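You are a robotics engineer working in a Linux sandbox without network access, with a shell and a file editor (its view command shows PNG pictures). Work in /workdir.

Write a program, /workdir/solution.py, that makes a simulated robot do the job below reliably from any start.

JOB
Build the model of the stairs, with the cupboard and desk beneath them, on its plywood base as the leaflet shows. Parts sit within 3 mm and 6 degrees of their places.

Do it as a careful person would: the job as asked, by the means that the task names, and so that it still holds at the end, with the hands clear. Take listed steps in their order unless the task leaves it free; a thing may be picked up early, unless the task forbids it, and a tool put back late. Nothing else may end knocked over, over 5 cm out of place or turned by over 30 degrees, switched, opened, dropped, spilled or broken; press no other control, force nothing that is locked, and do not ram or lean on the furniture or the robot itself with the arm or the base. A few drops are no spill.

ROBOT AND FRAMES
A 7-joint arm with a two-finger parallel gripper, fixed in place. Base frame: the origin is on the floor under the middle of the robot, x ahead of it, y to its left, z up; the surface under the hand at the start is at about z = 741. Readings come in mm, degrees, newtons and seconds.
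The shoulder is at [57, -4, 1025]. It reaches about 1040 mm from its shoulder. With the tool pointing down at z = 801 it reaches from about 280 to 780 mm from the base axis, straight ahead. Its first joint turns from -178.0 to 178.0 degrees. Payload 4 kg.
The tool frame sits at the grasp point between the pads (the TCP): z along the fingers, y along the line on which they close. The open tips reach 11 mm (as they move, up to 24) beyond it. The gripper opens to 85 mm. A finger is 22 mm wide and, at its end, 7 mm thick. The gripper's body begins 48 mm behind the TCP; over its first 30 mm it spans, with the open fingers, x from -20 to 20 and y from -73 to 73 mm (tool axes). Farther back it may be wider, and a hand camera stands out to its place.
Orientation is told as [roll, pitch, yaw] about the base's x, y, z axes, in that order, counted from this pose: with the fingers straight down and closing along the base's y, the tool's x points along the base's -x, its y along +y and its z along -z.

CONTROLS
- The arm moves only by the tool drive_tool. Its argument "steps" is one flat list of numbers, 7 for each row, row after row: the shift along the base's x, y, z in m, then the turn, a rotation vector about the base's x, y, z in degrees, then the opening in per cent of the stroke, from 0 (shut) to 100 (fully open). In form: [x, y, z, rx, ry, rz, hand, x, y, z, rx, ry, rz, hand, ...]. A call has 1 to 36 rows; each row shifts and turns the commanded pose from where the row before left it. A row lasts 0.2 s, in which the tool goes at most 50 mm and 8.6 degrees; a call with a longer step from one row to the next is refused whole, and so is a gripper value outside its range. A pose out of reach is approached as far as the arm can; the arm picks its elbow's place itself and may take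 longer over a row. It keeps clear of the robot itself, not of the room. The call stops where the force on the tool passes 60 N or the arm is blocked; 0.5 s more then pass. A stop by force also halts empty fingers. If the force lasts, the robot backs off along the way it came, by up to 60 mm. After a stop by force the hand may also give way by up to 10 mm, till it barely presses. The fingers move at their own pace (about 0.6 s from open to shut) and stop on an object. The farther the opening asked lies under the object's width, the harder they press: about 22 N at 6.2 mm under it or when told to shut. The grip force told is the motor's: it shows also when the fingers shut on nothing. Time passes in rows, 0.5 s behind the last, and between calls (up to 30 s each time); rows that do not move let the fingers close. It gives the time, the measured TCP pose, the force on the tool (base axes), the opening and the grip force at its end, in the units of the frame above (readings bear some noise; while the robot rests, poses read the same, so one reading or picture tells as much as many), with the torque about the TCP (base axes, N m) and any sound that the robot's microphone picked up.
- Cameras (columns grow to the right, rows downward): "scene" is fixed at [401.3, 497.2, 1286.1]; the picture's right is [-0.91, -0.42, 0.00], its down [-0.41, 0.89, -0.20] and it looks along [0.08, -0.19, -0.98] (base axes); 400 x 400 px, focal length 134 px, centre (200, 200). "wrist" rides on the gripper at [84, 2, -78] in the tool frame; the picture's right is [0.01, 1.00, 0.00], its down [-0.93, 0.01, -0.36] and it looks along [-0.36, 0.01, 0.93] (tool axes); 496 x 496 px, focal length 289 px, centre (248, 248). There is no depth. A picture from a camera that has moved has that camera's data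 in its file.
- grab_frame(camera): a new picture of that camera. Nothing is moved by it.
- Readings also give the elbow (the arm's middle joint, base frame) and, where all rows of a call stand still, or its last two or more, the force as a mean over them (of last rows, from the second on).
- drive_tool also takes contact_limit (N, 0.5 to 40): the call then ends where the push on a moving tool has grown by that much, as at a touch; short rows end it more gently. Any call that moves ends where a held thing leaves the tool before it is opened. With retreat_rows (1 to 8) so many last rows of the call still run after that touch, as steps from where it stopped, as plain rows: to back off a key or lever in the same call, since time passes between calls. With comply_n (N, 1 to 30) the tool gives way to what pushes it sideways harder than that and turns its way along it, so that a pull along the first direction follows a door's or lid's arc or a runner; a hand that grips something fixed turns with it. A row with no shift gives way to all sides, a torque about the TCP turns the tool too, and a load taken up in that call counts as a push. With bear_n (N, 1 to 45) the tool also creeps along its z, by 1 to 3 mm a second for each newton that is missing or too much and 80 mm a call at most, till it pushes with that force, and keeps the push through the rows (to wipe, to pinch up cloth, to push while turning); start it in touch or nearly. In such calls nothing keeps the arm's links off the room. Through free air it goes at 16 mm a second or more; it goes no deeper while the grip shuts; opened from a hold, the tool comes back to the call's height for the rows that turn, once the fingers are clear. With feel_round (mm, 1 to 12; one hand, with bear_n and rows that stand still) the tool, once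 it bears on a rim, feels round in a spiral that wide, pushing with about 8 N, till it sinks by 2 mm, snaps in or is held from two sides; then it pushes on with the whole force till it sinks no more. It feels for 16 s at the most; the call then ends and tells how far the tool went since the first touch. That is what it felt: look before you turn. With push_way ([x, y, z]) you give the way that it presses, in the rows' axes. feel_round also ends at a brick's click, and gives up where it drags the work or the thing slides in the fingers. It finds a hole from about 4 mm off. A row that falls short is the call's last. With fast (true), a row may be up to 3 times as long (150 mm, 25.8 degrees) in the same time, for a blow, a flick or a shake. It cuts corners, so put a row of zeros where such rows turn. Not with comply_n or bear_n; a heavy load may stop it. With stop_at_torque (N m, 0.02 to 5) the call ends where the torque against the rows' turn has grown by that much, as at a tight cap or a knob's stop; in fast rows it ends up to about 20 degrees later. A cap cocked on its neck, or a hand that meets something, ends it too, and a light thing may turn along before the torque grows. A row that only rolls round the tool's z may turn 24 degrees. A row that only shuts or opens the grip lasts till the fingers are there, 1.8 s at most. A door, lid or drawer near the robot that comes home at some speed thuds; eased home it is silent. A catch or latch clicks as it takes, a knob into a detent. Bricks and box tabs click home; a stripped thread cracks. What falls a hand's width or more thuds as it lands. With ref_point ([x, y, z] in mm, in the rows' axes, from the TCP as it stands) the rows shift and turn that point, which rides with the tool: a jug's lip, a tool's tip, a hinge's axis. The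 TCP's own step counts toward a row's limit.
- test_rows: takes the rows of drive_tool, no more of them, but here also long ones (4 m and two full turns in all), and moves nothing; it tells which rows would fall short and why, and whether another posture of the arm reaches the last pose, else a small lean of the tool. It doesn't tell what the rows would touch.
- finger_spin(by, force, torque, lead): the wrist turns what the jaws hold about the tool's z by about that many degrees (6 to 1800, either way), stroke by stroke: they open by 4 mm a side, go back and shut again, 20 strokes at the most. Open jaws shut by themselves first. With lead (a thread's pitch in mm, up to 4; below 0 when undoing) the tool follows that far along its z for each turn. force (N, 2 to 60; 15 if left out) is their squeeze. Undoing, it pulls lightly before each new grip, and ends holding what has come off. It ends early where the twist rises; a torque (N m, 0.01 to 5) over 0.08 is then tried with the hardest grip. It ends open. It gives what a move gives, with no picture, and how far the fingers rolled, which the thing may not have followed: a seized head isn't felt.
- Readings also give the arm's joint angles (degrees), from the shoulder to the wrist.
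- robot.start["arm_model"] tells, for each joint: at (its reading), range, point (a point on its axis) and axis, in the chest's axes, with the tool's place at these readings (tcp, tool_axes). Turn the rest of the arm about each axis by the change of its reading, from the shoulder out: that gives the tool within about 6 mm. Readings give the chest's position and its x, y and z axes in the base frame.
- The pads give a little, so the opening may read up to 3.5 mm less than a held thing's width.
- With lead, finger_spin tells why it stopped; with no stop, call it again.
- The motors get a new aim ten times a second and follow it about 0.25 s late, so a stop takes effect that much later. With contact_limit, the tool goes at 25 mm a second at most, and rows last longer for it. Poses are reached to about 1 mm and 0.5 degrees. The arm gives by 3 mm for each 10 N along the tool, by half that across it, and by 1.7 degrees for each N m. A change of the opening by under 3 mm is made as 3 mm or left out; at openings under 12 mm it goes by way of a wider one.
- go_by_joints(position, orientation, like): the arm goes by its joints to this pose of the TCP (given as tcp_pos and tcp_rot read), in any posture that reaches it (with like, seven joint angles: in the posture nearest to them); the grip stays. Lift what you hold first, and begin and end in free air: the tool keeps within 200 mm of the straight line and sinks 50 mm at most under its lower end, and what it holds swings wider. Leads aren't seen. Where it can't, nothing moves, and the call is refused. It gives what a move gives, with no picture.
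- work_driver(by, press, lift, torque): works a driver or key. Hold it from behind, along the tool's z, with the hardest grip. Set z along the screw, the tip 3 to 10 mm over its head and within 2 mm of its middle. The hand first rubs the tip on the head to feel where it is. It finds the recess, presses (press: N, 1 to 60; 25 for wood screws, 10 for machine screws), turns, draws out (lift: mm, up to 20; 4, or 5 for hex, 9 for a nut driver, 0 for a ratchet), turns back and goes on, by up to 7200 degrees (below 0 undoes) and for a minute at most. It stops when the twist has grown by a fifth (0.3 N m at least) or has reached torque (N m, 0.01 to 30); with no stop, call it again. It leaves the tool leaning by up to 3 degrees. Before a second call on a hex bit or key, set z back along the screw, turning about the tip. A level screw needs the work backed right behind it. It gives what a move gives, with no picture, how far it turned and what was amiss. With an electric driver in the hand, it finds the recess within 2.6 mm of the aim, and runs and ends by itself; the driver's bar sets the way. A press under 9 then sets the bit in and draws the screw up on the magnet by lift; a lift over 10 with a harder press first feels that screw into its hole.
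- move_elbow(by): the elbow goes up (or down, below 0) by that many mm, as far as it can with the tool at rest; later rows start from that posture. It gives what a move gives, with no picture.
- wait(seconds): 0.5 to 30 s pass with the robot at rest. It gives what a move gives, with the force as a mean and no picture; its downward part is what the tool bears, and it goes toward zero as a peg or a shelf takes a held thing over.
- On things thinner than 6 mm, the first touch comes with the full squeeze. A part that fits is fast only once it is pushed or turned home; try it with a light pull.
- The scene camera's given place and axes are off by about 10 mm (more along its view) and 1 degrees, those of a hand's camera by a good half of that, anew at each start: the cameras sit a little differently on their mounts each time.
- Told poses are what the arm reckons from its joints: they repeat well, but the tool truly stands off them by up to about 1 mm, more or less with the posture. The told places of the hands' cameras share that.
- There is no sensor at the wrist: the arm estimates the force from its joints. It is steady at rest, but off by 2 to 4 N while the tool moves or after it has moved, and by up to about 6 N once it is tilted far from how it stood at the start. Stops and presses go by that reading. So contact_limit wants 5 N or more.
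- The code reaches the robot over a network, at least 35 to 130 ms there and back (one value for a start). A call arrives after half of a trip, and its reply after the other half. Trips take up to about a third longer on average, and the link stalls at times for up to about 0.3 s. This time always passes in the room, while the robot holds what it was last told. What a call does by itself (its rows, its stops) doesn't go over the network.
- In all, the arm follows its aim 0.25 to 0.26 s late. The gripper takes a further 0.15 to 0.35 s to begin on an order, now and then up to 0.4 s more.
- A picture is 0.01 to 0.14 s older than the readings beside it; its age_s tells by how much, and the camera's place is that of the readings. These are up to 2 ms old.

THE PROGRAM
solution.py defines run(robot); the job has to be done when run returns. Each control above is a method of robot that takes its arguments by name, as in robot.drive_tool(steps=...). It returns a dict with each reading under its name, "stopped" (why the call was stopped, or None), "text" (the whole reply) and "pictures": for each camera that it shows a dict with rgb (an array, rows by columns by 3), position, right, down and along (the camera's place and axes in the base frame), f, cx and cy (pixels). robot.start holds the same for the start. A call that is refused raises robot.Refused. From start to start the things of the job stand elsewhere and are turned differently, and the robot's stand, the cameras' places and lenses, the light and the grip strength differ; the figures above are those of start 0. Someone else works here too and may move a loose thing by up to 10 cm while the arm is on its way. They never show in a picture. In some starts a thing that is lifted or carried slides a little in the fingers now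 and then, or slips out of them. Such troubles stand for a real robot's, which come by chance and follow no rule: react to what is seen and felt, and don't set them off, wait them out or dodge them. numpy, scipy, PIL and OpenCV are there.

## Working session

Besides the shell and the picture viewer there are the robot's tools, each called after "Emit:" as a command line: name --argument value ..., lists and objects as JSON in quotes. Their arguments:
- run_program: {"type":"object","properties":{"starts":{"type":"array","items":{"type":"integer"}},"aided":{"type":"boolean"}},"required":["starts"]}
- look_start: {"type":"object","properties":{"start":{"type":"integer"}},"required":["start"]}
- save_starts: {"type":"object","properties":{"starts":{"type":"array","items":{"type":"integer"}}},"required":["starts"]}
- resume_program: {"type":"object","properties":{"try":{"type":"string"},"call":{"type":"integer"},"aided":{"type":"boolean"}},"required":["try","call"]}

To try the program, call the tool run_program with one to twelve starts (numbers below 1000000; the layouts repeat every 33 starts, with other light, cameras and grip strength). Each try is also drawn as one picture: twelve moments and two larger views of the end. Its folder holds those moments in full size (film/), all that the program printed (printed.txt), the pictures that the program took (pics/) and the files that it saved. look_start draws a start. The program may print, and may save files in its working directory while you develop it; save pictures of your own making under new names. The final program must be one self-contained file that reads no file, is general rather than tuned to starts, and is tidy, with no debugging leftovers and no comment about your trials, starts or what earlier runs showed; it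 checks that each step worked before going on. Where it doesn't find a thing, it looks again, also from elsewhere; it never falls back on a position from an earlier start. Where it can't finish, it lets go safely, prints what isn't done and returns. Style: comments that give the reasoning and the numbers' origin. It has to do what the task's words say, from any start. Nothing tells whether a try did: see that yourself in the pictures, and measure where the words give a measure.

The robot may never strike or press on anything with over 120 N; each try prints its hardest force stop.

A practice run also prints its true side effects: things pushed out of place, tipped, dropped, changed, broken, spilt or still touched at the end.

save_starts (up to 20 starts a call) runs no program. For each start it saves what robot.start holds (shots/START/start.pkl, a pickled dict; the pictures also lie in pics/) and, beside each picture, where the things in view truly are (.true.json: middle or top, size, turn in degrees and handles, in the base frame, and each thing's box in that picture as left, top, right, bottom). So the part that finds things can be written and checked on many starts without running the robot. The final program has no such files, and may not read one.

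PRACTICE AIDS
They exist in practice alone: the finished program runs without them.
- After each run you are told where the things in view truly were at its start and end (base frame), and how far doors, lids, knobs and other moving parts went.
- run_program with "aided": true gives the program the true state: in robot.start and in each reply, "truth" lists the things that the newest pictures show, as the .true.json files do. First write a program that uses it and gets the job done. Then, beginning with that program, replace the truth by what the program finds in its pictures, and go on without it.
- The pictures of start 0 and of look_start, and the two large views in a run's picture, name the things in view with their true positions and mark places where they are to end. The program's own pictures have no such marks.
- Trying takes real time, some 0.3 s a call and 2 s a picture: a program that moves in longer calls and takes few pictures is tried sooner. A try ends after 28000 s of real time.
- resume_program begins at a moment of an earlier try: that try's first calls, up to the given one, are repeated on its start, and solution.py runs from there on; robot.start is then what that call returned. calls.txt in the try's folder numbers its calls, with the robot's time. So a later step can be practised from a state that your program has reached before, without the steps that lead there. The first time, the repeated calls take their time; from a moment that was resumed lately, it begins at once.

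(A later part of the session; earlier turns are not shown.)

```bash
cd /workdir && cat src/05_dev.py src/10_geometry.py src/20_models.py src/25_plan.py
```

```text
NOTES = []
def note(*a):
    s = " ".join(f"{x:.2f}" if isinstance(x, (float, np.floating)) else str(x) for x in a)
    NOTES.append(s)
    if ECHO[0]: print(s)
ECHO = [False]
def ps(T): return "(" + " ".join(f"{x:.1f}" for x in T[:3,3]) + " | " + " ".join(f"{x:.1f}" for x in Rotation.from_matrix(T[:3,:3]).as_euler('xyz',degrees=True)) + ")"
MARKS = []
def mark(view, shape, T):
    MARKS.append((getattr(view, "id", -1), next(k for k, v in globals().items() if v is shape), T))
import collections
import contextlib
import functools
import itertools

import cv2
import numpy as np
from scipy.spatial import ConvexHull
from scipy.spatial.transform import Rotation

# ----------------------------------------------------------------------------
# Rigid geometry. A pose is a 4 x 4 matrix; lengths are in mm, angles in degrees.
# ----------------------------------------------------------------------------

EX, EY, EZ = np.eye(3)


def pose(position=(0, 0, 0), axes=np.eye(3)):
    T = np.eye(4)
    T[:3, :3], T[:3, 3] = axes, position
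    return T


def shift(x=0.0, y=0.0, z=0.0):
    return pose((x, y, z))


def turn(vector, about=(0, 0, 0)):
    """The turn by a rotation vector about a point."""
    R = Rotation.from_rotvec(vector, degrees=True).as_matrix()
    return pose(about - R @ about, R)


def inv(T):
    return pose(-T[:3, :3].T @ T[:3, 3], T[:3, :3].T)


def apply(T, points):
    return np.asarray(points) @ T[:3, :3].T + T[:3, 3]


def norm(v):
    return np.linalg.norm(v, axis=-1)


def unit(v):
    return v / np.maximum(norm(v), 1e-9)[..., None]


def wrap(angle):
    return (angle + 180) % 360 - 180


def bearing(v):
    return np.degrees(np.arctan2(v[1], v[0]))


def angle_between(a, b):
    return np.degrees(np.arccos(np.clip(unit(a) @ unit(b), -1, 1)))


def turn_between(A, B):
    """The rotation vector, in the outer frame, that takes A's axes to B's."""
    return Rotation.from_matrix(B[:3, :3] @ A[:3, :3].T).as_rotvec(degrees=True)


def along_line(a, b, spacing):
    """Evenly spread points between a and b, the ends left out."""
    n = max(1, int(round(norm(b - a) / spacing)))
    return a + np.outer((np.arange(n) + 0.5) / n, b - a)


class Solid:
    """A convex body, kept as its corners, face planes and edges."""

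    def __init__(self, corners):
        self.corners = np.array(corners, float)
        hull = ConvexHull(self.corners)
        planes, face = np.unique(hull.equations.round(5) + 0.0, axis=0, return_inverse=True)
        self.normals, self.offsets = planes[:, :3], planes[:, 3]
        self.triangles = list(zip(self.corners[hull.simplices], hull.equations[:, :3]))
        self.edges = []
        for i, neighbours in enumerate(hull.neighbors):
            for k, j in enumerate(neighbours):
                if face[i] < face[j]:
                    a, b = self.corners[np.delete(hull.simplices[i], k)]
                    self.edges.append((a, b, self.normals[face[i]], self.normals[face[j]]))

    def distance(self, points):
        """Signed distance; it errs on the small side beyond edges and corners."""
        return (self.normals @ points.T + self.offsets[:, None]).max(0)

    def hides(self, points, eye):
        """Which of the lines from the points to the eye pass through the body."""
        start = self.normals @ points.T + self.offsets[:, None]
        rate = (self.normals @ eye + self.offsets)[:, None] - start
        cross = -start / np.where(abs(rate) < 1e-9, -1e-9, rate)
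        enter = np.where(rate < 1e-9, cross, 0).max(0)
        leave = np.where(rate >= 1e-9, cross, 1).min(0)
        return np.maximum(enter, 0) < np.minimum(leave, 1)

    def skin(self, spacing):
        """Points spread over the faces, with their normals."""
        points, normals = [], []
        for (a, b, c), normal in self.triangles:
            n = int(round(norm(np.cross(b - a, c - a)) / 2 / spacing ** 2))
            uv = (0.3 + np.outer(np.arange(n), (0.7549, 0.5698))) % 1   # an even (R2) sequence
            uv = np.where(uv.sum(1, keepdims=True) > 1, 1 - uv, uv)
            points.append(a + uv @ [b - a, c - a])
            normals.append(np.tile(normal, (n, 1)))
        return np.vstack(points), np.vstack(normals)

    def cloud(self, spacing):
        """Points on the corners, edges and faces, for clearance tests."""
        lines = [along_line(a, b, spacing) for a, b, _, _ in self.edges if norm(b - a) > spacing]
        return np.vstack([self.corners, self.skin(spacing)[0]] + lines)


def box(xs, ys, zs):
    """A box; a single number stands for a size centred on zero."""
    return Solid(list(itertools.product(*[(-s / 2, s / 2) if np.isscalar(s) else s for s in (xs, ys, zs)])))


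def circle(x, y, z, radius, n=12):
    a = np.arange(n) * 2 * np.pi / n
    return np.c_[x + radius * np.cos(a), y + radius * np.sin(a), np.full(n, z)]


def rectangle(x, y, z, length, width):
    return np.array([(x + i * length / 2, y + j * width / 2, z) for i, j in ((-1, -1), (1, -1), (1, 1), (-1, 1))])


def rod(x, y, zs, radius):
    return Solid(np.vstack([circle(x, y, z, radius, 8) for z in zs]))


class Shape:
    """What a thing looks like and the room that it takes.

    solids  convex pieces whose outer edges show in pictures
    marks   (closed outline, face normal): rims of holes and slots
    turned  (x, y, [(z, radius), ...]): round pieces, which show their silhouette
    """

    def __init__(self, colour, solids=(), marks=(), turned=(), spacing=3.0):
        self.colour, self.turned = colour, turned
        rods = [rod(x, y, (z0, z1), (r0 + r1) / 2) for x, y, profile in turned
                for (z0, r0), (z1, r1) in zip(profile, profile[1:]) if z1 - z0 > 1]
        self.opaque, self.solids = list(solids) or rods, list(solids) + rods
        self.flat_sided = bool(solids)
        self.cloud = np.vstack([s.cloud(max(8, spacing)) for s in self.solids])
        self.corners = self.cloud[ConvexHull(self.cloud).vertices]
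        self.low, self.high = self.corners.min(0), self.corners.max(0)
        self.centre, self.radius = (self.low + self.high) / 2, norm(self.high - self.low) / 2

        # One row per edge point: place, tangent and the normals of the two faces that meet there.
        rows = [np.zeros((0, 4, 3))]
        for solid in solids:
            for a, b, n1, n2 in solid.edges:
                p = along_line(a, b, spacing)
                # Where another piece covers one of the faces, there is no edge to see.
                for n, m in ((n1, n2), (n2, n1)):
                    p = p[self.distance(p + 0.1 * n - 0.3 * unit(m - (m @ n) * n)) > 0]
                rows.append(np.stack(np.broadcast_arrays(p, unit(b - a), n1, n2), 1))
        for outline, n in marks:
            for a, b in zip(outline, np.roll(outline, -1, 0)):
                rows.append(np.stack(np.broadcast_arrays(along_line(a, b, spacing), unit(b - a), n, n), 1))
        for x, y, profile in turned:
            for (z0, r0), (z1, r1) in zip(profile, profile[1:]):
                if z0 == z1:
                    out = circle(0, 0, 0, 1, 16)
                    rim = (x, y, z0) + max(r0, r1) * out
                    rows.append(np.stack(np.broadcast_arrays(rim, np.cross(EZ, out), np.sign(r0 - r1) * EZ, out), 1))
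        self.edges = np.vstack(rows)

        points, normals = map(np.vstack, zip(*[s.skin(2 * spacing if solids else spacing) for s in self.opaque]))
        outside = self.distance(points + 0.1 * normals) > 0
        self.skin, self.skin_normals = points[outside], normals[outside]

    def distance(self, points):
        return np.min([s.distance(points) for s in self.solids], 0)

    def hides(self, points, eye):
        return np.any([s.hides(points, eye) for s in self.opaque], 0)

    def outline(self, eye):
        """The edge points that an eye in the shape's frame can see, and their tangents."""
        p, t, n1, n2 = self.edges.transpose(1, 0, 2)
        look = unit(eye - p)
        seen = np.maximum((look * n1).sum(1), (look * n2).sum(1)) > 0.05
        points, tangents = [p[seen]], [t[seen]]
        for x, y, profile in self.turned:
            foot = np.array([x, y, 0.0])
            e = eye - foot
            towards = unit(e * (1, 1, 0))
            for (z0, r0), (z1, r1) in zip(profile, profile[1:]):
                # The eye's rays graze a cone where its normal is square to them.
                cosine = (r0 + (r1 - r0) / max(z1 - z0, 1e-6) * (e[2] - z0)) / max(norm(e[:2]), 1e-6)
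                if z1 > z0 and abs(cosine) < 0.9:
                    for side in (-1, 1):
                        out = cosine * towards + side * np.sqrt(1 - cosine ** 2) * np.cross(EZ, towards)
                        a, b = foot + r0 * out + z0 * EZ, foot + r1 * out + z1 * EZ
                        points.append(along_line(a, b, 2.0))
                        tangents.append(np.tile(unit(b - a), (len(points[-1]), 1)))
        points, tangents = np.vstack(points), np.vstack(tangents)
        look = unit(eye - points)
        if self.flat_sided:
            hidden = self.hides(points + 0.5 * look, eye)
        else:
            ray = points[:, None] + look[:, None] * np.arange(1.0, 100, 1.5)[:, None]
            z, r = np.transpose(self.turned[0][2])
            hidden = (norm(ray[..., :2]) < np.interp(ray[..., 2], z, r, 0, 0) - 0.1).any(1)
        return points[~hidden], tangents[~hidden]


# ----------------------------------------------------------------------------
# The kit. Sizes are measured from the parts. The model frame has its origin in
# the middle of the base's top, x up the stairs, y to the wall string and z up.
# A part's own frame has the axes that it will have in the finished model.
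# ----------------------------------------------------------------------------

BASE_THICK, SLOT_DEPTH, TREAD_THICK, TENON = 18.0, 8.0, 6.0, 13.0
RUN, RISE, FIRST_RISE = 40.0, 26.0, 28.0
STRING_Y, CUPBOARD_X, LEG_X = 40.0, -14.0, 88.5
STEP_X = -102.0 + RUN * np.arange(6)          # pins and holes of the strings
STEP_Z = FIRST_RISE + RISE * np.arange(6)     # over a string's foot
PITCH = np.degrees(np.arctan2(RISE, RUN))
RAIL_AXES = turn(-PITCH * EY)                 # x along the handrail


def pin(x, y, z, height, radius):
    return x, y, [(z, radius), (z + height - 2, radius), (z + height, radius / 2)]


def holes(places, z_top, z_bottom, radius):
    return [(circle(x, y, z, radius), n) for x, y in places
            for z, n in ((z_top, EZ), (z_bottom, -EZ)) if z is not None]


def plate(outline, thickness=12.0):
    """An upright board with a convex outline in x and z."""
    return Solid([(x, y, z) for x, z in outline for y in (-thickness / 2, thickness / 2)])


def open_string_boards():
    def soffit(x):
        return 8 + (x + 80) * RISE / RUN
    boards = [box((-120, -80), 12, (0, FIRST_RISE)), box((106, 120), 12, (0, STEP_Z[5]))]
    for k in range(1, 6):
        a, b = -120 + RUN * k, min(-80 + RUN * k, 106)
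        boards.append(plate([(a, soffit(a)), (b, soffit(b)), (b, STEP_Z[k]), (a, STEP_Z[k])]))
    return boards


def rail_pieces():
    # The bar is 12 wide and 10 high; its rounded corners make it look a little slimmer.
    bar = plate([(x, z + x * RISE / RUN) for x in (-92, 92) for z in (-5.6, 5.6)], 11.0)
    return [bar] + [box((100 * s - 8, 100 * s + 8), 16, (65 * s - 7, 65 * s + 7)) for s in (-1, 1)]


BASE = Shape("wood", [box(296, 128, (-BASE_THICK, 0))],
             [(rectangle(x, y, 0, length + 0.6, width + 0.6), EZ) for x, y, length, width in
              ((0, STRING_Y, 240, 12), (-100, -STRING_Y, 40, 12), (113, -STRING_Y, 14, 12), (LEG_X, 0, 12, 50))],
             [pin(CUPBOARD_X + x, 6, 0, 9.5, 2.5) for x in (-11, 11)], spacing=4.0)
CUPBOARD = Shape("wood", [box(44, 50, (0, 56)), box((22, 38), 50, (30, 40))],
                 [(rectangle(0, 0, 56, 40.9, 46.9), EZ)], [pin(32, 0, 40, 6, 2)])
LEG = Shape("wood", [box(12, 50, (0, 48))], turned=[pin(0, 0, 48, 6, 2)], spacing=2.5)
WELL = Shape("wood", [box(89.5, 50, (0, 4))] + [box(89.5, (21.6 * s, 25 * s), (4, 14)) for s in (-1, 1)]
             + [box((41.35 * s, 44.75 * s), 43.2, (4, 14)) for s in (-1, 1)],
             holes(((-35.25, 0), (35.25, 0)), 4, 0, 2.4))
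LID = Shape("wood", [box(89.4, (-27.8, 25), (0, 2.5)),
                     Solid([(x, y, z) for x in (-44.7, 44.7)
                            for y, z in ((-27.8, 2.5), (-25.3, 0), (-28.1, -13.5), (-30.6, -13.5))])])
WALL_STRING = Shape("blue", [box((x - 18, x + 22), 12, (0, z)) for x, z in zip(STEP_X, STEP_Z)],
                    turned=[pin(x, 0, z, 6, 2.5) for x, z in zip(STEP_X, STEP_Z)], spacing=4.0)
OPEN_STRING = Shape("white", open_string_boards(),
                    [(circle(x, 0, z, 2.8), EZ) for x, z in zip(STEP_X, STEP_Z)], spacing=4.0)
TREAD = Shape("wood", [box(43, 100, (0, TREAD_THICK))], holes(((0, -STRING_Y), (0, STRING_Y)), TREAD_THICK, 0, 2.9))
TENON_PROFILE = [(0, 0), (0, 1.3), (2, 2.5), (TENON, 2.5)]
BALUSTER = Shape("white", turned=[(0, 0, TENON_PROFILE + [(TENON, 5), (30.5, 5), (34, 3.8), (40, 5), (89, 4.2),
                                                          (94.8, 2.6), (94.8, 0)])])
NEWEL = Shape("brown", turned=[(0, 0, TENON_PROFILE + [(TENON, 6.9), (37.5, 6.9), (41.5, 4.4), (48.5, 6.3), (73, 4.6),
                                                       (77, 6.9), (96.7, 6.9), (96.7, 2.45), (105, 2.45), (107.2, 1.3),
                                                       (107.2, 0)])])
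RAIL = Shape("brown", rail_pieces(), holes([(-100, 0)], -58, -72, 2.9) + holes([(100, 0)], 72, 58, 2.9))
LEAFLET = Shape("white", [Solid([(x, y, z) for x in (-210, 210)
                                 for y, z in ((0, 5.4), (150, 265.2), (151, 264.6), (1, 4.8))])], spacing=10.0)


def fitting(x, y, length, width, height):
    return box((x - length / 2, x + length / 2), (y - width / 2, y + width / 2), (-BASE_THICK, height - BASE_THICK))


# The racks are fixed to the bench like the base, so they are given in the model frame.
MAT_X, MAT_Y = (-550, 530), (-250, 430)
POST_RACK = Shape("white", [fitting(303.5, -180, 242, 32, 22)])
RACKS = [POST_RACK] + [Shape("white", bars, spacing=10.0) for bars in (
    [fitting(x, -15, 10, 220, 10) for x in (210, 260, 340, 390)] + [fitting(300, 91, 190, 10, 5)],
    [fitting(-243, y, 87, 18, 18) for y in (-121, 93)] + [fitting(-243, -14, 15, 196, 6)],
    [fitting(x, -165, 12, 50, 12) for x in (-70, 70)] + [fitting(0, -145, 128, 10, 5)],
    [fitting(x, -179, 10, 30, 15) for x in (-376, -326)] + [fitting(-351, -169, 40, 10, 5)])]
# The wall, and room for whatever stands on the bench beyond the mat's ends.
SURROUNDINGS = [Shape("white", [solid], spacing=100.0) for solid in (
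    fitting(0, MAT_Y[1] + 100, 1600, 200, 900),
    fitting(MAT_X[0] - 170, 90, 300, 680, 80), fitting(MAT_X[1] + 170, 90, 300, 680, 80))]


def tip_reach(opening):
    """How far the fingertips stand beyond the TCP: they swing on 57.5 mm links."""
    return np.sqrt(57.5 ** 2 - (opening / 2 - 5.7) ** 2) - 32.6


def finger_solids(opening):
    """Pad, backing and links of both fingers, in the tool frame."""
    y, tip = opening / 2, tip_reach(opening)
    knuckle = 64 + 0.11 * opening
    outlines = [(22, [(y, tip), (y + 7.5, tip), (y + 7.5, tip - 38), (y, tip - 38)]),
                (22, [(y + 7, tip - 12), (y + 14, tip - 38), (y + 7, tip - 38)]),
                (39, [(y + 2, tip - 39), (y + 14, tip - 38), (y + 31, tip - 45), (knuckle, tip - 80),
                      (knuckle, tip - 96), (40, -95), (10, -95), (y + 1, tip - 48)])]
    return [Solid([(x, side * v, z) for v, z in outline for x in (-width / 2, width / 2)])
            for width, outline in outlines for side in (-1, 1)]


# Palm, wrist, the two camera housings and the cable box, in the tool frame.
HAND_BODY = np.vstack([solid.cloud(15) for solid in (
    box(60, 80, (-80, -62)), rod(0, 0, (-140, -78), 44), rod(0, 0, (-350, -140), 50),
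    box((40, 108), 44, (-125, -68)), box((40, 100), 100, (-180, -120)), box((-74, -40), 46, (-155, -95)))])


@functools.lru_cache(maxsize=None)
def finger_cloud(opening):
    return np.vstack([solid.cloud(6 if k < 4 else 12) for k, solid in enumerate(finger_solids(opening))])


# ----------------------------------------------------------------------------
# How each kind of part lies, is held and goes in.
# ----------------------------------------------------------------------------

Grip = collections.namedtuple("Grip", "cost pose width")    # pose: the tool's, in the part's frame


def grips(point, across, width, depths, cost=0.0, approach=-EZ, leans=(0, 15, -15, 30, -30, 45, -45)):
    """Ways to pinch a part at a point. The tips pass the point by one of the depths, the first being the best."""
    axes = pose(point, np.column_stack([np.cross(across, approach), across, approach]))
    return [Grip(cost + abs(lean) / 20 + 0.5 * k,
                 axes @ turn(lean * EY) @ turn(half * EZ) @ shift(z=depth - tip_reach(width)), width)
            for k, depth in enumerate(depths) for lean in leans for half in (0, 180)]


class Kind:
    """
    rests   how it usually lies on the bench top, up to a turn about the vertical
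    twins   the turns that leave it the same
    entry   how far over its place it first meets its pins or slots
    camera  the sides (model bearings) from which the hand's camera sees it go in well
    """

    def __init__(self, name, shape, rests, holds, entry, camera, twins=()):
        self.name, self.shape, self.rests, self.entry, self.camera = name, shape, rests, entry, camera
        self.grips, self.twins = sorted(holds, key=lambda grip: grip.cost), [np.eye(4), *twins]


HALF_TURN, ANY_TURN = [turn(180 * EZ)], [turn(a * EZ) for a in range(15, 360, 15)]
LID_TILT = turn(-13.6 * EX)              # on a flat top the lid lies on its lip and its back edge
RAIL_ON_SIDE = [shift(z=18) @ turn(roll * EX) @ inv(RAIL_AXES) for roll in (-90, 90)]

CUPBOARDS = Kind("cupboard", CUPBOARD, [shift()],
                 grips((0, 0, 45), EY, 50, [10]) + grips((0, 0, 52), EX, 44, [4.5], 3), 9.5, (0, 180))
LEGS = Kind("desk leg", LEG, [shift()],
            grips((0, 0, 37), EX, 12, [10]) + grips((0, 0, 37), EY, 50, [10], 2), SLOT_DEPTH, (90, 180), HALF_TURN)
WELLS = Kind("desk well", WELL, [shift()],
             grips((0, 0, 8), EY, 50, [6, 3, 0]) + grips((43, 0, 12), EX, 3.4, [6, 3, 0], 4), 6, (0, 180), HALF_TURN)
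LIDS = Kind("desk lid", LID, [shift(z=6) @ LID_TILT, shift(z=15)],
            grips((-2.5, 0, -6.7), LID_TILT[1, :3], 57.5, [3, 1.5, 0.3], approach=-LID_TILT[2, :3], leans=[0]),
            13.5, (0, 180))
WALL_STRINGS = Kind("wall string", WALL_STRING, [shift(z=2)], grips((32, 0, 95), EY, 12, [12]), SLOT_DEPTH, (180,))
OPEN_STRINGS = Kind("open string", OPEN_STRING, [shift(z=2)], grips((24, 0, 93), EY, 12, [12]), SLOT_DEPTH, (180,))
TREADS = Kind("tread", TREAD, [shift(z=10), shift()], grips((0, 0, 0), EX, 43, [2.5, -1], leans=[0]), 6, (90,), HALF_TURN)
BALUSTERS = Kind("baluster", BALUSTER, [shift(z=5)], grips((0, 0, 80), EY, 9, [12]), TENON, (90, 180), ANY_TURN)
NEWELS = Kind("newel post", NEWEL, [shift(z=5)], grips((0, 0, 87), EY, 14, [12]), TENON, (90, 180), ANY_TURN)
RAILS = Kind("handrail", RAIL, RAIL_ON_SIDE,
             grips((0, 0, 0), EY, 12, [7], approach=-RAIL_AXES[:3, 2])
             + [grip for s in (-45, 45) for side in (-EY, EY)
                for grip in grips(s * RAIL_AXES[:3, 0], RAIL_AXES[:3, 2], 10, [6], 1, side, (0, 15, -15))],
             10.5, (0, 180))


class Part:
    """One part of the kit: its place in the model frame, the parts it rests on, and its pose once found."""

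    def __init__(self, kind, place, *mates):
        self.kind, self.shape, self.place, self.mates = kind, kind.shape, shift(*place), mates
        self.release = np.eye(4)      # where the fingers let go of it, seen from its place
        self.pose, self.fitted = None, False


def leaflet_steps():
    """The parts in the leaflet's order."""
    step_z = STEP_Z - SLOT_DEPTH
    post_z = step_z + TREAD_THICK - TENON
    cupboard, leg = Part(CUPBOARDS, (CUPBOARD_X, 0, 0)), Part(LEGS, (LEG_X, 0, -SLOT_DEPTH))
    well = Part(WELLS, (LEG_X - 35.25, 0, 40), cupboard, leg)
    lid = Part(LIDS, (LEG_X - 35.25, 0, 54), well)
    strings = [Part(WALL_STRINGS, (0, STRING_Y, -SLOT_DEPTH)), Part(OPEN_STRINGS, (0, -STRING_Y, -SLOT_DEPTH))]
    treads = [Part(TREADS, (x, 0, z), *strings) for x, z in zip(STEP_X, step_z)]
    # Behind the second tread the cupboard leaves 4.5 mm for a 7.5 mm finger. That tread is set on its
    # pin with its back edge raised over the cupboard's top, and sinks the last 8 mm by itself.
    treads[1].release = shift(z=5.3) @ turn(-10.5 * EY)
    balusters, newels = ([Part(kind, (STEP_X[k], -STRING_Y, post_z[k]), treads[k]) for k in steps]
                         for kind, steps in ((BALUSTERS, (1, 2, 3, 4)), (NEWELS, (0, 5))))
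    rail = Part(RAILS, (STEP_X.mean(), -STRING_Y, post_z.mean() + 96.7 + 7), *newels)
    return [cupboard, leg, well, lid, *strings, *treads, *balusters, *newels, rail]
```

```bash
cd /workdir && cat src/30_vision.py src/40_search.py src/50_arm.py
```

```text
# ----------------------------------------------------------------------------
# Measuring: a shape's edges are laid on the edges in the pictures.
# ----------------------------------------------------------------------------

def sample(image, uv, mode=cv2.INTER_LINEAR):
    uv = uv.astype(np.float32)
    return cv2.remap(image, uv[..., 0], uv[..., 1], mode)


def ramp(x, zero, one):
    return np.clip((x - zero) / (one - zero), 0, 1)


def in_sight(points, eye, blockers):
    """Which points no (shape, pose) blocker hides from the eye."""
    seen, middle = np.ones(len(points), bool), points.mean(0)
    spread, sight = norm(points - middle).max(), middle - eye
    for shape, T in blockers:
        centre = apply(T, shape.centre) - eye
        if norm(centre - np.clip(centre @ sight / (sight @ sight), 0, 1) * sight) < shape.radius + spread:
            seen &= ~shape.hides(apply(inv(T), points + 1.5 * unit(eye - points)), apply(inv(T), eye))
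    return seen


COLOURS = ("wood", "brown", "white", "blue")


class View:
    """One picture. `mount` corrects the camera's told pose and is shared by the hand's views."""

    def __init__(self, picture, mount=np.eye(4), tool=None, opening=None):
        self.rgb, self.f = np.ascontiguousarray(picture["rgb"], np.uint8), float(picture["f"])
        self.middle = np.array([picture["cx"], picture["cy"]]) - 0.5    # pixel centres are whole numbers
        u, _, vt = np.linalg.svd(np.column_stack([picture[k] for k in ("right", "down", "along")]))
        self.told, self.mount = pose(picture["position"], u @ vt), mount
        self.tool, self.opening = tool, opening

    @property
    def camera(self):
        return self.told @ self.mount

    @property
    def eye(self):
        return self.camera[:3, 3]

    def pixels(self, local):
        return self.middle + self.f * local[..., :2] / np.maximum(local[..., 2:], 1.0)

    def project(self, points):
        return self.pixels(apply(inv(self.camera), points))

    def gradient(self):
        smooth = cv2.GaussianBlur(self.rgb.astype(np.float32), (0, 0), 0.6)
        return [cv2.Scharr(smooth, cv2.CV_32F, dx, 1 - dx, scale=1 / 32) for dx in (1, 0)]

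    def free(self):
        """1 where the picture shows the room, 0 on the fingers and at the border."""
        mask = np.zeros(self.rgb.shape[:2], np.uint8)
        mask[4:-4, 4:-4] = 1
        if self.tool is not None:
            for solid in finger_solids(self.opening):
                hull = cv2.convexHull(self.project(apply(self.tool, solid.corners)).round().astype(np.int32))
                cv2.fillConvexPoly(mask, hull, 0)
        return cv2.erode(mask, np.ones((5, 5), np.uint8))

    def colours(self):
        """How well each pixel fits each of the kit's COLOURS, 0 to 255.

        Light and cast vary, so colours are taken as log ratios against the green mat's in the same picture.
        """
        r, g, b = np.log(cv2.GaussianBlur(self.rgb.astype(np.float32), (0, 0), 0.8) + 4).transpose(2, 0, 1)
        tone = np.stack([r - g, b - g, g], -1)
        pixels = cv2.blur(tone, (5, 5))[::3, ::3][(self.free[::3, ::3] > 0) & (g[::3, ::3] > np.log(35))]
        green = pixels[:, 0] + 0.3 * pixels[:, 1]
        mat = np.median(pixels[green <= np.percentile(green, 8)], 0)
        for _ in range(3):
            off = norm(pixels[:, :2] - mat[:2])
            mat = np.median(pixels[off <= max(0.05, off.min())], 0)
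        red, blue, light = (tone - mat).transpose(2, 0, 1)
        warm = red - 0.25 * blue
        wood = ramp(warm, 0.15, 0.3) * ramp(light, -1.2, -0.7)
        brown = ramp(red, 0.2, 0.38) * ramp(light, 0.55, 0.25)
        white = ramp(light, 0.05, 0.4) * ramp(warm, 0.42, 0.28) * ramp(red, 0.02, 0.08)
        slate = np.maximum(ramp(blue, 0.04, 0.12) * ramp(light, 0.8, 0.5), wood)     # its cut edges are bare wood
        return (255 * np.stack([wood, brown, white, slate], -1)).astype(np.uint8)

    def blot_out(self, shape, T):
        local = apply(inv(self.camera) @ T, shape.cloud)
        uv = self.pixels(local[local[:, 2] > 20])
        if len(uv):
            cv2.fillConvexPoly(self.free, cv2.convexHull(uv.round().astype(np.int32)), 0)

    def shows(self, points, blockers=()):
        """Which points lie in the picture, hidden neither by the fingers nor by (shape, pose) blockers."""
        if not len(points):
            return np.zeros(0, bool)
        inside = sample(self.free, self.project(points)[None], cv2.INTER_NEAREST)[0] > 0
        return inside & in_sight(points, self.eye, blockers)

    def outline(self, shape, T, blockers):
        points, tangents = shape.outline(apply(inv(T), self.eye))
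        seen = self.shows(apply(T, points), blockers)
        return points[seen], tangents[seen]

    def edges_near(self, local, tangents, reach):
        """For edge points in the camera's frame: the picture's best edge within `reach` pixels across each.

        Gives the normals in the picture, the offsets along them, how clear each edge is (0 to 1)
        and the share of its length that foreshortening leaves.
        """
        uv = self.pixels(local)
        along = self.pixels(local + tangents) - uv
        length = np.minimum(norm(along) * local[:, 2] / self.f, 1)
        normal = unit(along)[:, ::-1] * (1, -1)
        offsets = np.arange(-reach - 0.5, reach + 0.6, 0.5)
        gx, gy = (sample(g, uv[:, None] + offsets[:, None] * normal[:, None], cv2.INTER_CUBIC) for g in self.gradient)
        nx, ny = normal.T[:, :, None, None]
        across, aslant = norm(gx * nx + gy * ny), norm(gy * nx - gx * ny)
        # Grain gives slopes of about 3 grey levels a pixel; a clear edge is steeper and runs the right way.
        clear = across ** 2 / (across ** 2 + 4 * aslant ** 2 + 6.0 ** 2)
        before, peak, after = across[:, :-2], across[:, 1:-1], across[:, 2:]
        clear = clear[:, 1:-1] * ((peak >= before) & (peak > after))
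        best = np.arange(len(uv)), (clear * peak ** 0.3 * np.exp(-(offsets[1:-1] / reach) ** 2)).argmax(1)
        vertex = 0.25 * (after - before)[best] / np.maximum((2 * peak - before - after)[best], 1e-6)
        return normal, offsets[1:-1][best[1]] + np.clip(vertex, -0.25, 0.25), clear[best], length


class Group:
    """Several (shape, pose) members that are fitted as one."""

    def __init__(self, members):
        self.members = members

    def outline(self, eye):
        seen = [(T, *shape.outline(apply(inv(T), eye))) for shape, T in self.members]
        return np.vstack([apply(T, p) for T, p, _ in seen]), np.vstack([t @ T[:3, :3].T for T, _, t in seen])


def twist(x):
    return shift(*x[:3]) @ turn(x[3:6])


def twist_rows(points, pull):
    """How much a twist (mm, degrees) moves points along the given directions."""
    return np.hstack([pull, np.radians(np.cross(points, pull))])


Fit = collections.namedtuple("Fit", "pose support count spread mount")


def fit(shape, start, views, freedom, frame=None, blockers=(), reaches=(6, 4, 2.5, 1.5, 1.5), mount_freedom=1e-4):
    """Move a shape from `start` till its edges lie on the pictures' (robust Gauss-Newton).

    freedom holds the standard deviations of the shifts along, and turns about, the axes of `frame`.
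    The arm's told pose is off by some tenths of a millimetre, differently in each posture, so every
    view but the last may shift by that much: the result holds for the newest view's posture.
    support is the share of the outline that was found again, count the number of points behind it.
    """
    frame = pose(apply(start, shape.centre)) if frame is None else frame
    sigma = np.r_[freedom, np.broadcast_to(mount_freedom, 6), np.full(3 * len(views) - 3, 0.3), [1e-4] * 3]
    x, prior = np.zeros(len(sigma)), np.diag(sigma ** -2.0)
    outlines = None
    for round_, reach in enumerate(reaches):
        T = frame @ twist(x[:6]) @ inv(frame) @ start
        if round_ in (0, 2):
            outlines = [view.outline(shape, T, blockers) for view in views]
        rows = []
        for k, (view, (points, tangents)) in enumerate(zip(views, outlines)):
            if len(points):
                own = slice(12 + 3 * k, 15 + 3 * k)
                camera = view.camera @ twist(x[6:12]) @ shift(*x[own])
                M, F = inv(camera) @ T, inv(frame) @ camera
                local = apply(M, points)
                normal, offset, clear, length = view.edges_near(local, tangents @ M[:3, :3].T, reach)
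                depth = np.maximum(local[:, 2:], 1.0)
                pull = np.c_[normal, -(normal * local[:, :2]).sum(1, keepdims=True) / depth] * view.f / depth
                J = np.zeros((len(local), len(x)))
                J[:, :6] = twist_rows(apply(F, local) - x[:3], pull @ F[:3, :3].T)
                J[:, 6:12], J[:, own] = -twist_rows(local, pull), -pull
                rows.append((J, offset, clear, length))
        if not rows:
            return Fit(start, 0.0, 0, np.asarray(freedom, float), np.eye(4))
        J, offset, clear, length = (np.concatenate(column) for column in zip(*rows))
        step = np.zeros(len(x))
        for scale in (reach, reach / 2, reach / 3):
            # Neighbouring points share their errors, so each counts as good to one pixel only.
            weight = clear * length / (1 + ((offset - J @ step) / scale) ** 2)
            H = J.T @ (J * weight[:, None]) + prior
            step = np.linalg.solve(H, J.T @ (weight * offset) - prior @ x)
        x += step
    found = clear * np.exp(-0.5 * ((offset - J @ step) / 0.8) ** 2)
    return Fit(frame @ twist(x[:6]) @ inv(frame) @ start, found @ length / max(length.sum(), 1.0), length.sum(),
               np.sqrt(np.diag(np.linalg.inv(H))[:6]), twist(x[6:12]))


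# ----------------------------------------------------------------------------
# Finding: the pictures are laid on level planes. A thing's edges and colours
# agree between the views on the planes at their own heights.
# ----------------------------------------------------------------------------

class Survey:
    """A patch of the table (ranges of x and y in `frame`) as several views show it."""

    CELL, LEVEL_STEP = 2.0, 3.0

    def __init__(self, views, frame, xs, ys):
        self.views, self.frame, self.levels = views, frame, {}
        self.x, self.y = np.meshgrid(np.arange(*xs, self.CELL), np.arange(*ys, self.CELL))

    def level(self, k):
        """Edge direction (as cosine and sine of twice its angle) and the COLOURS on plane number k."""
        if k not in self.levels:
            points = apply(self.frame, np.stack([self.x, self.y, np.full_like(self.x, k * self.LEVEL_STEP)], -1))
            total, count = np.zeros((6,) + self.x.shape, np.float32), np.full(self.x.shape, 0.05, np.float32)
            for view in self.views:
                uv = view.project(points)
                weight = sample(view.free, uv, cv2.INTER_NEAREST) * unit(view.eye - points)[..., 2].clip(0) ** 4
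                flat = cv2.GaussianBlur(sample(view.rgb, uv).astype(np.float32), (0, 0), 0.7)
                gx, gy = (cv2.Sobel(flat, cv2.CV_32F, dx, 1 - dx, scale=1 / 8) for dx in (1, 0))
                xx, yy, xy = ((a * b) @ np.ones(3, np.float32) for a, b in ((gx, gx), (gy, gy), (gx, gy)))
                total[:2] += weight * np.array([yy - xx, -2 * xy]) / (xx + yy + 12.0 ** 2)
                total[2:] += weight * sample(view.colours, uv).transpose(2, 0, 1) / 255
                count += weight
            self.levels[k] = total / count
        return self.levels[k]

    def add_shifted(self, score, layer, weight, point):
        dx, dy = np.round(point[:2] / self.CELL).astype(int)
        h, w = score.shape
        if abs(dx) < w and abs(dy) < h:
            score[max(-dy, 0):h - max(dy, 0), max(-dx, 0):w - max(dx, 0)] += \
                np.float32(weight) * layer[max(dy, 0):h + min(dy, 0), max(dx, 0):w + min(dx, 0)]

    def candidates(self, shape, rest, span, keep):
        """The likeliest poses of a shape that lies as in `rest`, turned by up to `span` about the vertical."""
        points, tangents = shape.outline(apply(inv(rest), 1e4 * EZ))
        points, tangents = apply(rest, points), tangents @ rest[:3, :3].T
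        level = np.round(points[:, 2] / self.LEVEL_STEP).astype(int)
        flat = abs(tangents[:, 2]) < 0.5
        levels = [k for k, _ in collections.Counter(level[flat]).most_common(6)]
        chosen = np.flatnonzero(flat & np.isin(level, levels))
        chosen = chosen[np.linspace(0, len(chosen) - 1, min(len(chosen), 48)).astype(int)]
        faces = apply(rest, shape.skin)[(shape.skin_normals @ rest[2, :3] > 0.4) | (not shape.flat_sided)]
        face_level = np.round(faces[:, 2] / self.LEVEL_STEP).astype(int)
        tinted = np.flatnonzero(np.isin(face_level, levels) | (not shape.flat_sided))
        tinted = tinted[np.linspace(0, len(tinted) - 1, min(len(tinted), 16)).astype(int)]

        best, best_yaw = np.full(self.x.shape, -9, np.float32), np.zeros(self.x.shape)
        step = np.clip(np.degrees(1.5 * self.CELL / norm(points[:, :2]).max()), 1.5, 6)
        for yaw in np.arange(-span / 2, span / 2 + 1e-6, step):
            R, score = turn(yaw * EZ), np.zeros_like(best)
            for i in chosen:
                twice = 2 * np.radians(bearing(tangents[i]) + yaw)
                for layer, share in zip(self.level(level[i]), (np.cos(twice), np.sin(twice))):
                    self.add_shifted(score, layer, share / len(chosen), apply(R, points[i]))
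            for i in tinted:
                layer = self.level(face_level[i])[2 + COLOURS.index(shape.colour)]
                self.add_shifted(score, layer, 0.5 / len(tinted), apply(R, faces[i]))
            best_yaw[score > best] = yaw
            best = np.maximum(best, score)
        peaks = np.flatnonzero(best == cv2.dilate(best, np.ones((9, 9), np.uint8)))
        return [self.frame @ shift(self.x.flat[i], self.y.flat[i]) @ turn(best_yaw.flat[i] * EZ) @ rest
                for i in peaks[np.argsort(-best.flat[peaks])[:keep]]]


def colour_match(shape, T, views, blockers=()):
    """The share of a shape's visible faces that shows its colour."""
    total, count = 0.0, 1.0
    for view in views:
        eye = apply(inv(T), view.eye)
        facing = (unit(eye - shape.skin) * shape.skin_normals).sum(1)
        points, facing = apply(T, shape.skin[facing > 0.2]), facing[facing > 0.2]
        if len(points):
            weight = facing * view.shows(points, blockers)
            total += weight @ sample(view.colours, view.project(points)[None])[0, :, COLOURS.index(shape.colour)] / 255
            count += weight.sum()
    return total / count


# ----------------------------------------------------------------------------
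# The arm. Its lengths and joint ranges are those of robot.start["arm_model"].
# ----------------------------------------------------------------------------

SHOULDER = np.array([60.0, 0.0, 1025.0])
UPPER_ARM, FOREARM, HAND = 421.0, 314.4, 309.5
LONGEST, SHORTEST = 716.0, 275.0       # shoulder to wrist, with the elbow well off both its stops
STROKE = 85.0
FINGERS_DOWN = turn(180 * EX)


def hand_axes(heading, lean=0.0):
    """Fingers down and the camera's side towards `heading`; then leant over to that side."""
    return turn(heading * EZ) @ turn(lean * EY) @ FINGERS_DOWN


def wrist_of(T):
    return apply(T, -HAND * EZ) - SHOULDER


def posture(T):
    """The joint angles, and the elbow's place, that give a pose with the elbow straight up."""
    wrist = wrist_of(T)
    d = np.clip(norm(wrist), UPPER_ARM - FOREARM + 1, UPPER_ARM + FOREARM - 1)
    at_shoulder, at_wrist = (np.degrees(np.arccos((a * a + d * d - b * b) / (2 * a * d)))
                             for a, b in ((UPPER_ARM, FOREARM), (FOREARM, UPPER_ARM)))
    j1, j2, j4 = bearing(wrist), angle_between(wrist, EZ) - at_shoulder, at_shoulder + at_wrist
    upper = turn(j1 * EZ) @ turn(j2 * EY)
    M = inv(upper @ turn(j4 * EY)) @ T
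    joints = [j1, j2, 0.0, j4, -bearing(M[:2, 2]), angle_between(M[:3, 2], EZ), bearing(M[2, :2])]
    return joints, SHOULDER + UPPER_ARM * upper[:3, 2]


def slack(T):
    """How far a pose lies inside the arm's reach, in mm or degrees; below 0 it is outside."""
    wrist, (_, _, _, _, j5, j6, j7) = wrist_of(T), posture(T)[0]
    return min(LONGEST - norm(wrist), norm(wrist) - SHORTEST, norm(wrist[:2]) - 170,
               150 - abs(j5), 113 - j6, j6 - 15, 172 - abs(j7))


def within_reach(T):
    """The pose, drawn in or pushed out at its height till the wrist can be there."""
    wrist = wrist_of(T)
    near, far = (np.sqrt(max(d ** 2 - wrist[2] ** 2, 170 ** 2)) for d in (SHORTEST, LONGEST))
    return shift(*(unit(wrist[:2]) * np.clip(norm(wrist[:2]), near, far) - wrist[:2])) @ T


def blend(A, B, share):
    return pose(A[:3, 3] + share * (B - A)[:3, 3], (turn(share * turn_between(A, B)) @ A)[:3, :3])


def straight(A, B, step):
    """Poses from A to B that are `step` mm apart; a degree counts as 5 mm."""
    n = int(max(norm((B - A)[:3, 3]), 5 * norm(turn_between(A, B))) / step) + 1
    return [blend(A, B, (k + 1) / n) for k in range(n)]


def swing(A, B, step):
    """Like straight, but round the shoulder, and never turning the hand through its last joint's stop."""
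    def split(T):
        out = T[:3, 3] - SHOULDER
        radial = turn(-bearing(out) * EZ) @ T
        tilt = unit(np.cross(-EZ, radial[:3, 2])) * angle_between(-EZ, radial[:3, 2])
        j7 = posture(T)[0][6]
        return np.r_[norm(out[:2]), out[2], bearing(out), j7 + wrap(bearing((turn(-tilt) @ radial)[:2, 0]) - j7), tilt]

    def join(q):
        return pose(SHOULDER) @ turn(q[2] * EZ) @ shift(q[0], 0, q[1]) @ turn(q[4:]) @ hand_axes(q[3])
    a, b = split(A), split(B)
    d = b - a
    length = max(norm([d[0], d[1], np.radians(d[2]) * max(a[0], b[0])]), 5 * (abs(d[2] + d[3]) + norm(d[4:])))
    n = int(length / step) + 1
    return [within_reach(join(a + d * (k + 1) / n)) for k in range(n)]


class Arm:
    """The robot's controls. Rows are steps from the commanded pose, which is tracked here as `aim`."""

    def __init__(self, robot):
        self.robot, self.mount = robot, np.eye(4)
        self.note(robot.start)
        self.aim, self.grip = self.tool, min(self.opening, STROKE)
        self.camera = inv(self.tool) @ View(self.picture("wrist")).told

    def note(self, reply):
        turned = Rotation.from_euler("xyz", reply["tcp_rot"], degrees=True).as_matrix()
        self.tool = pose(reply["tcp_pos"], turned @ np.diag([-1.0, 1.0, -1.0]))
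        self.opening, self.force = reply["opening"], np.array(reply["force"])
        self.joints, self.elbow, self.stopped = reply["joint angles"], np.array(reply["elbow"]), reply["stopped"]

    def picture(self, camera):
        return self.robot.grab_frame(camera=camera)["pictures"][camera]

    def view(self):
        view = View(self.picture("wrist"), self.mount, opening=self.opening)
        self.tool = view.tool = view.told @ inv(self.camera)    # the camera's axes are told with more digits
        return view

    def drive(self, path, **options):
        """Go through the poses, a row each where the limits allow. False if the arm was stopped on the way."""
        rows = []
        for goal in path:
            for T in straight(self.aim, goal, 42):
                rows.append([*(T - self.aim)[:3, 3] / 1000, *turn_between(self.aim, T), 100 * self.grip / STROKE])
                self.aim = T
        for first in range(0, len(rows), 36):
            self.note(self.robot.drive_tool(steps=np.ravel(rows[first:first + 36]).tolist(), **options))
            if self.stopped:
                self.aim = self.tool
                return False
        return True

    def glide(self, path, **options):
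        """Drive through free air and come to rest.

        There the tool lands within some tenths of a millimetre of its aim, which keeps the tracking true.
        """
        arrived = self.drive(path + path[-1:], **options)
        lost = norm((self.tool - self.aim)[:3, 3]) > 2.5 or norm(turn_between(self.aim, self.tool)) > 1.2
        self.aim = blend(self.aim, self.tool, 1.0 if lost else 0.3)
        return arrived and not lost

        self.grip = float(np.clip(opening, 0, STROKE))
        self.drive([self.aim] * 3)
```

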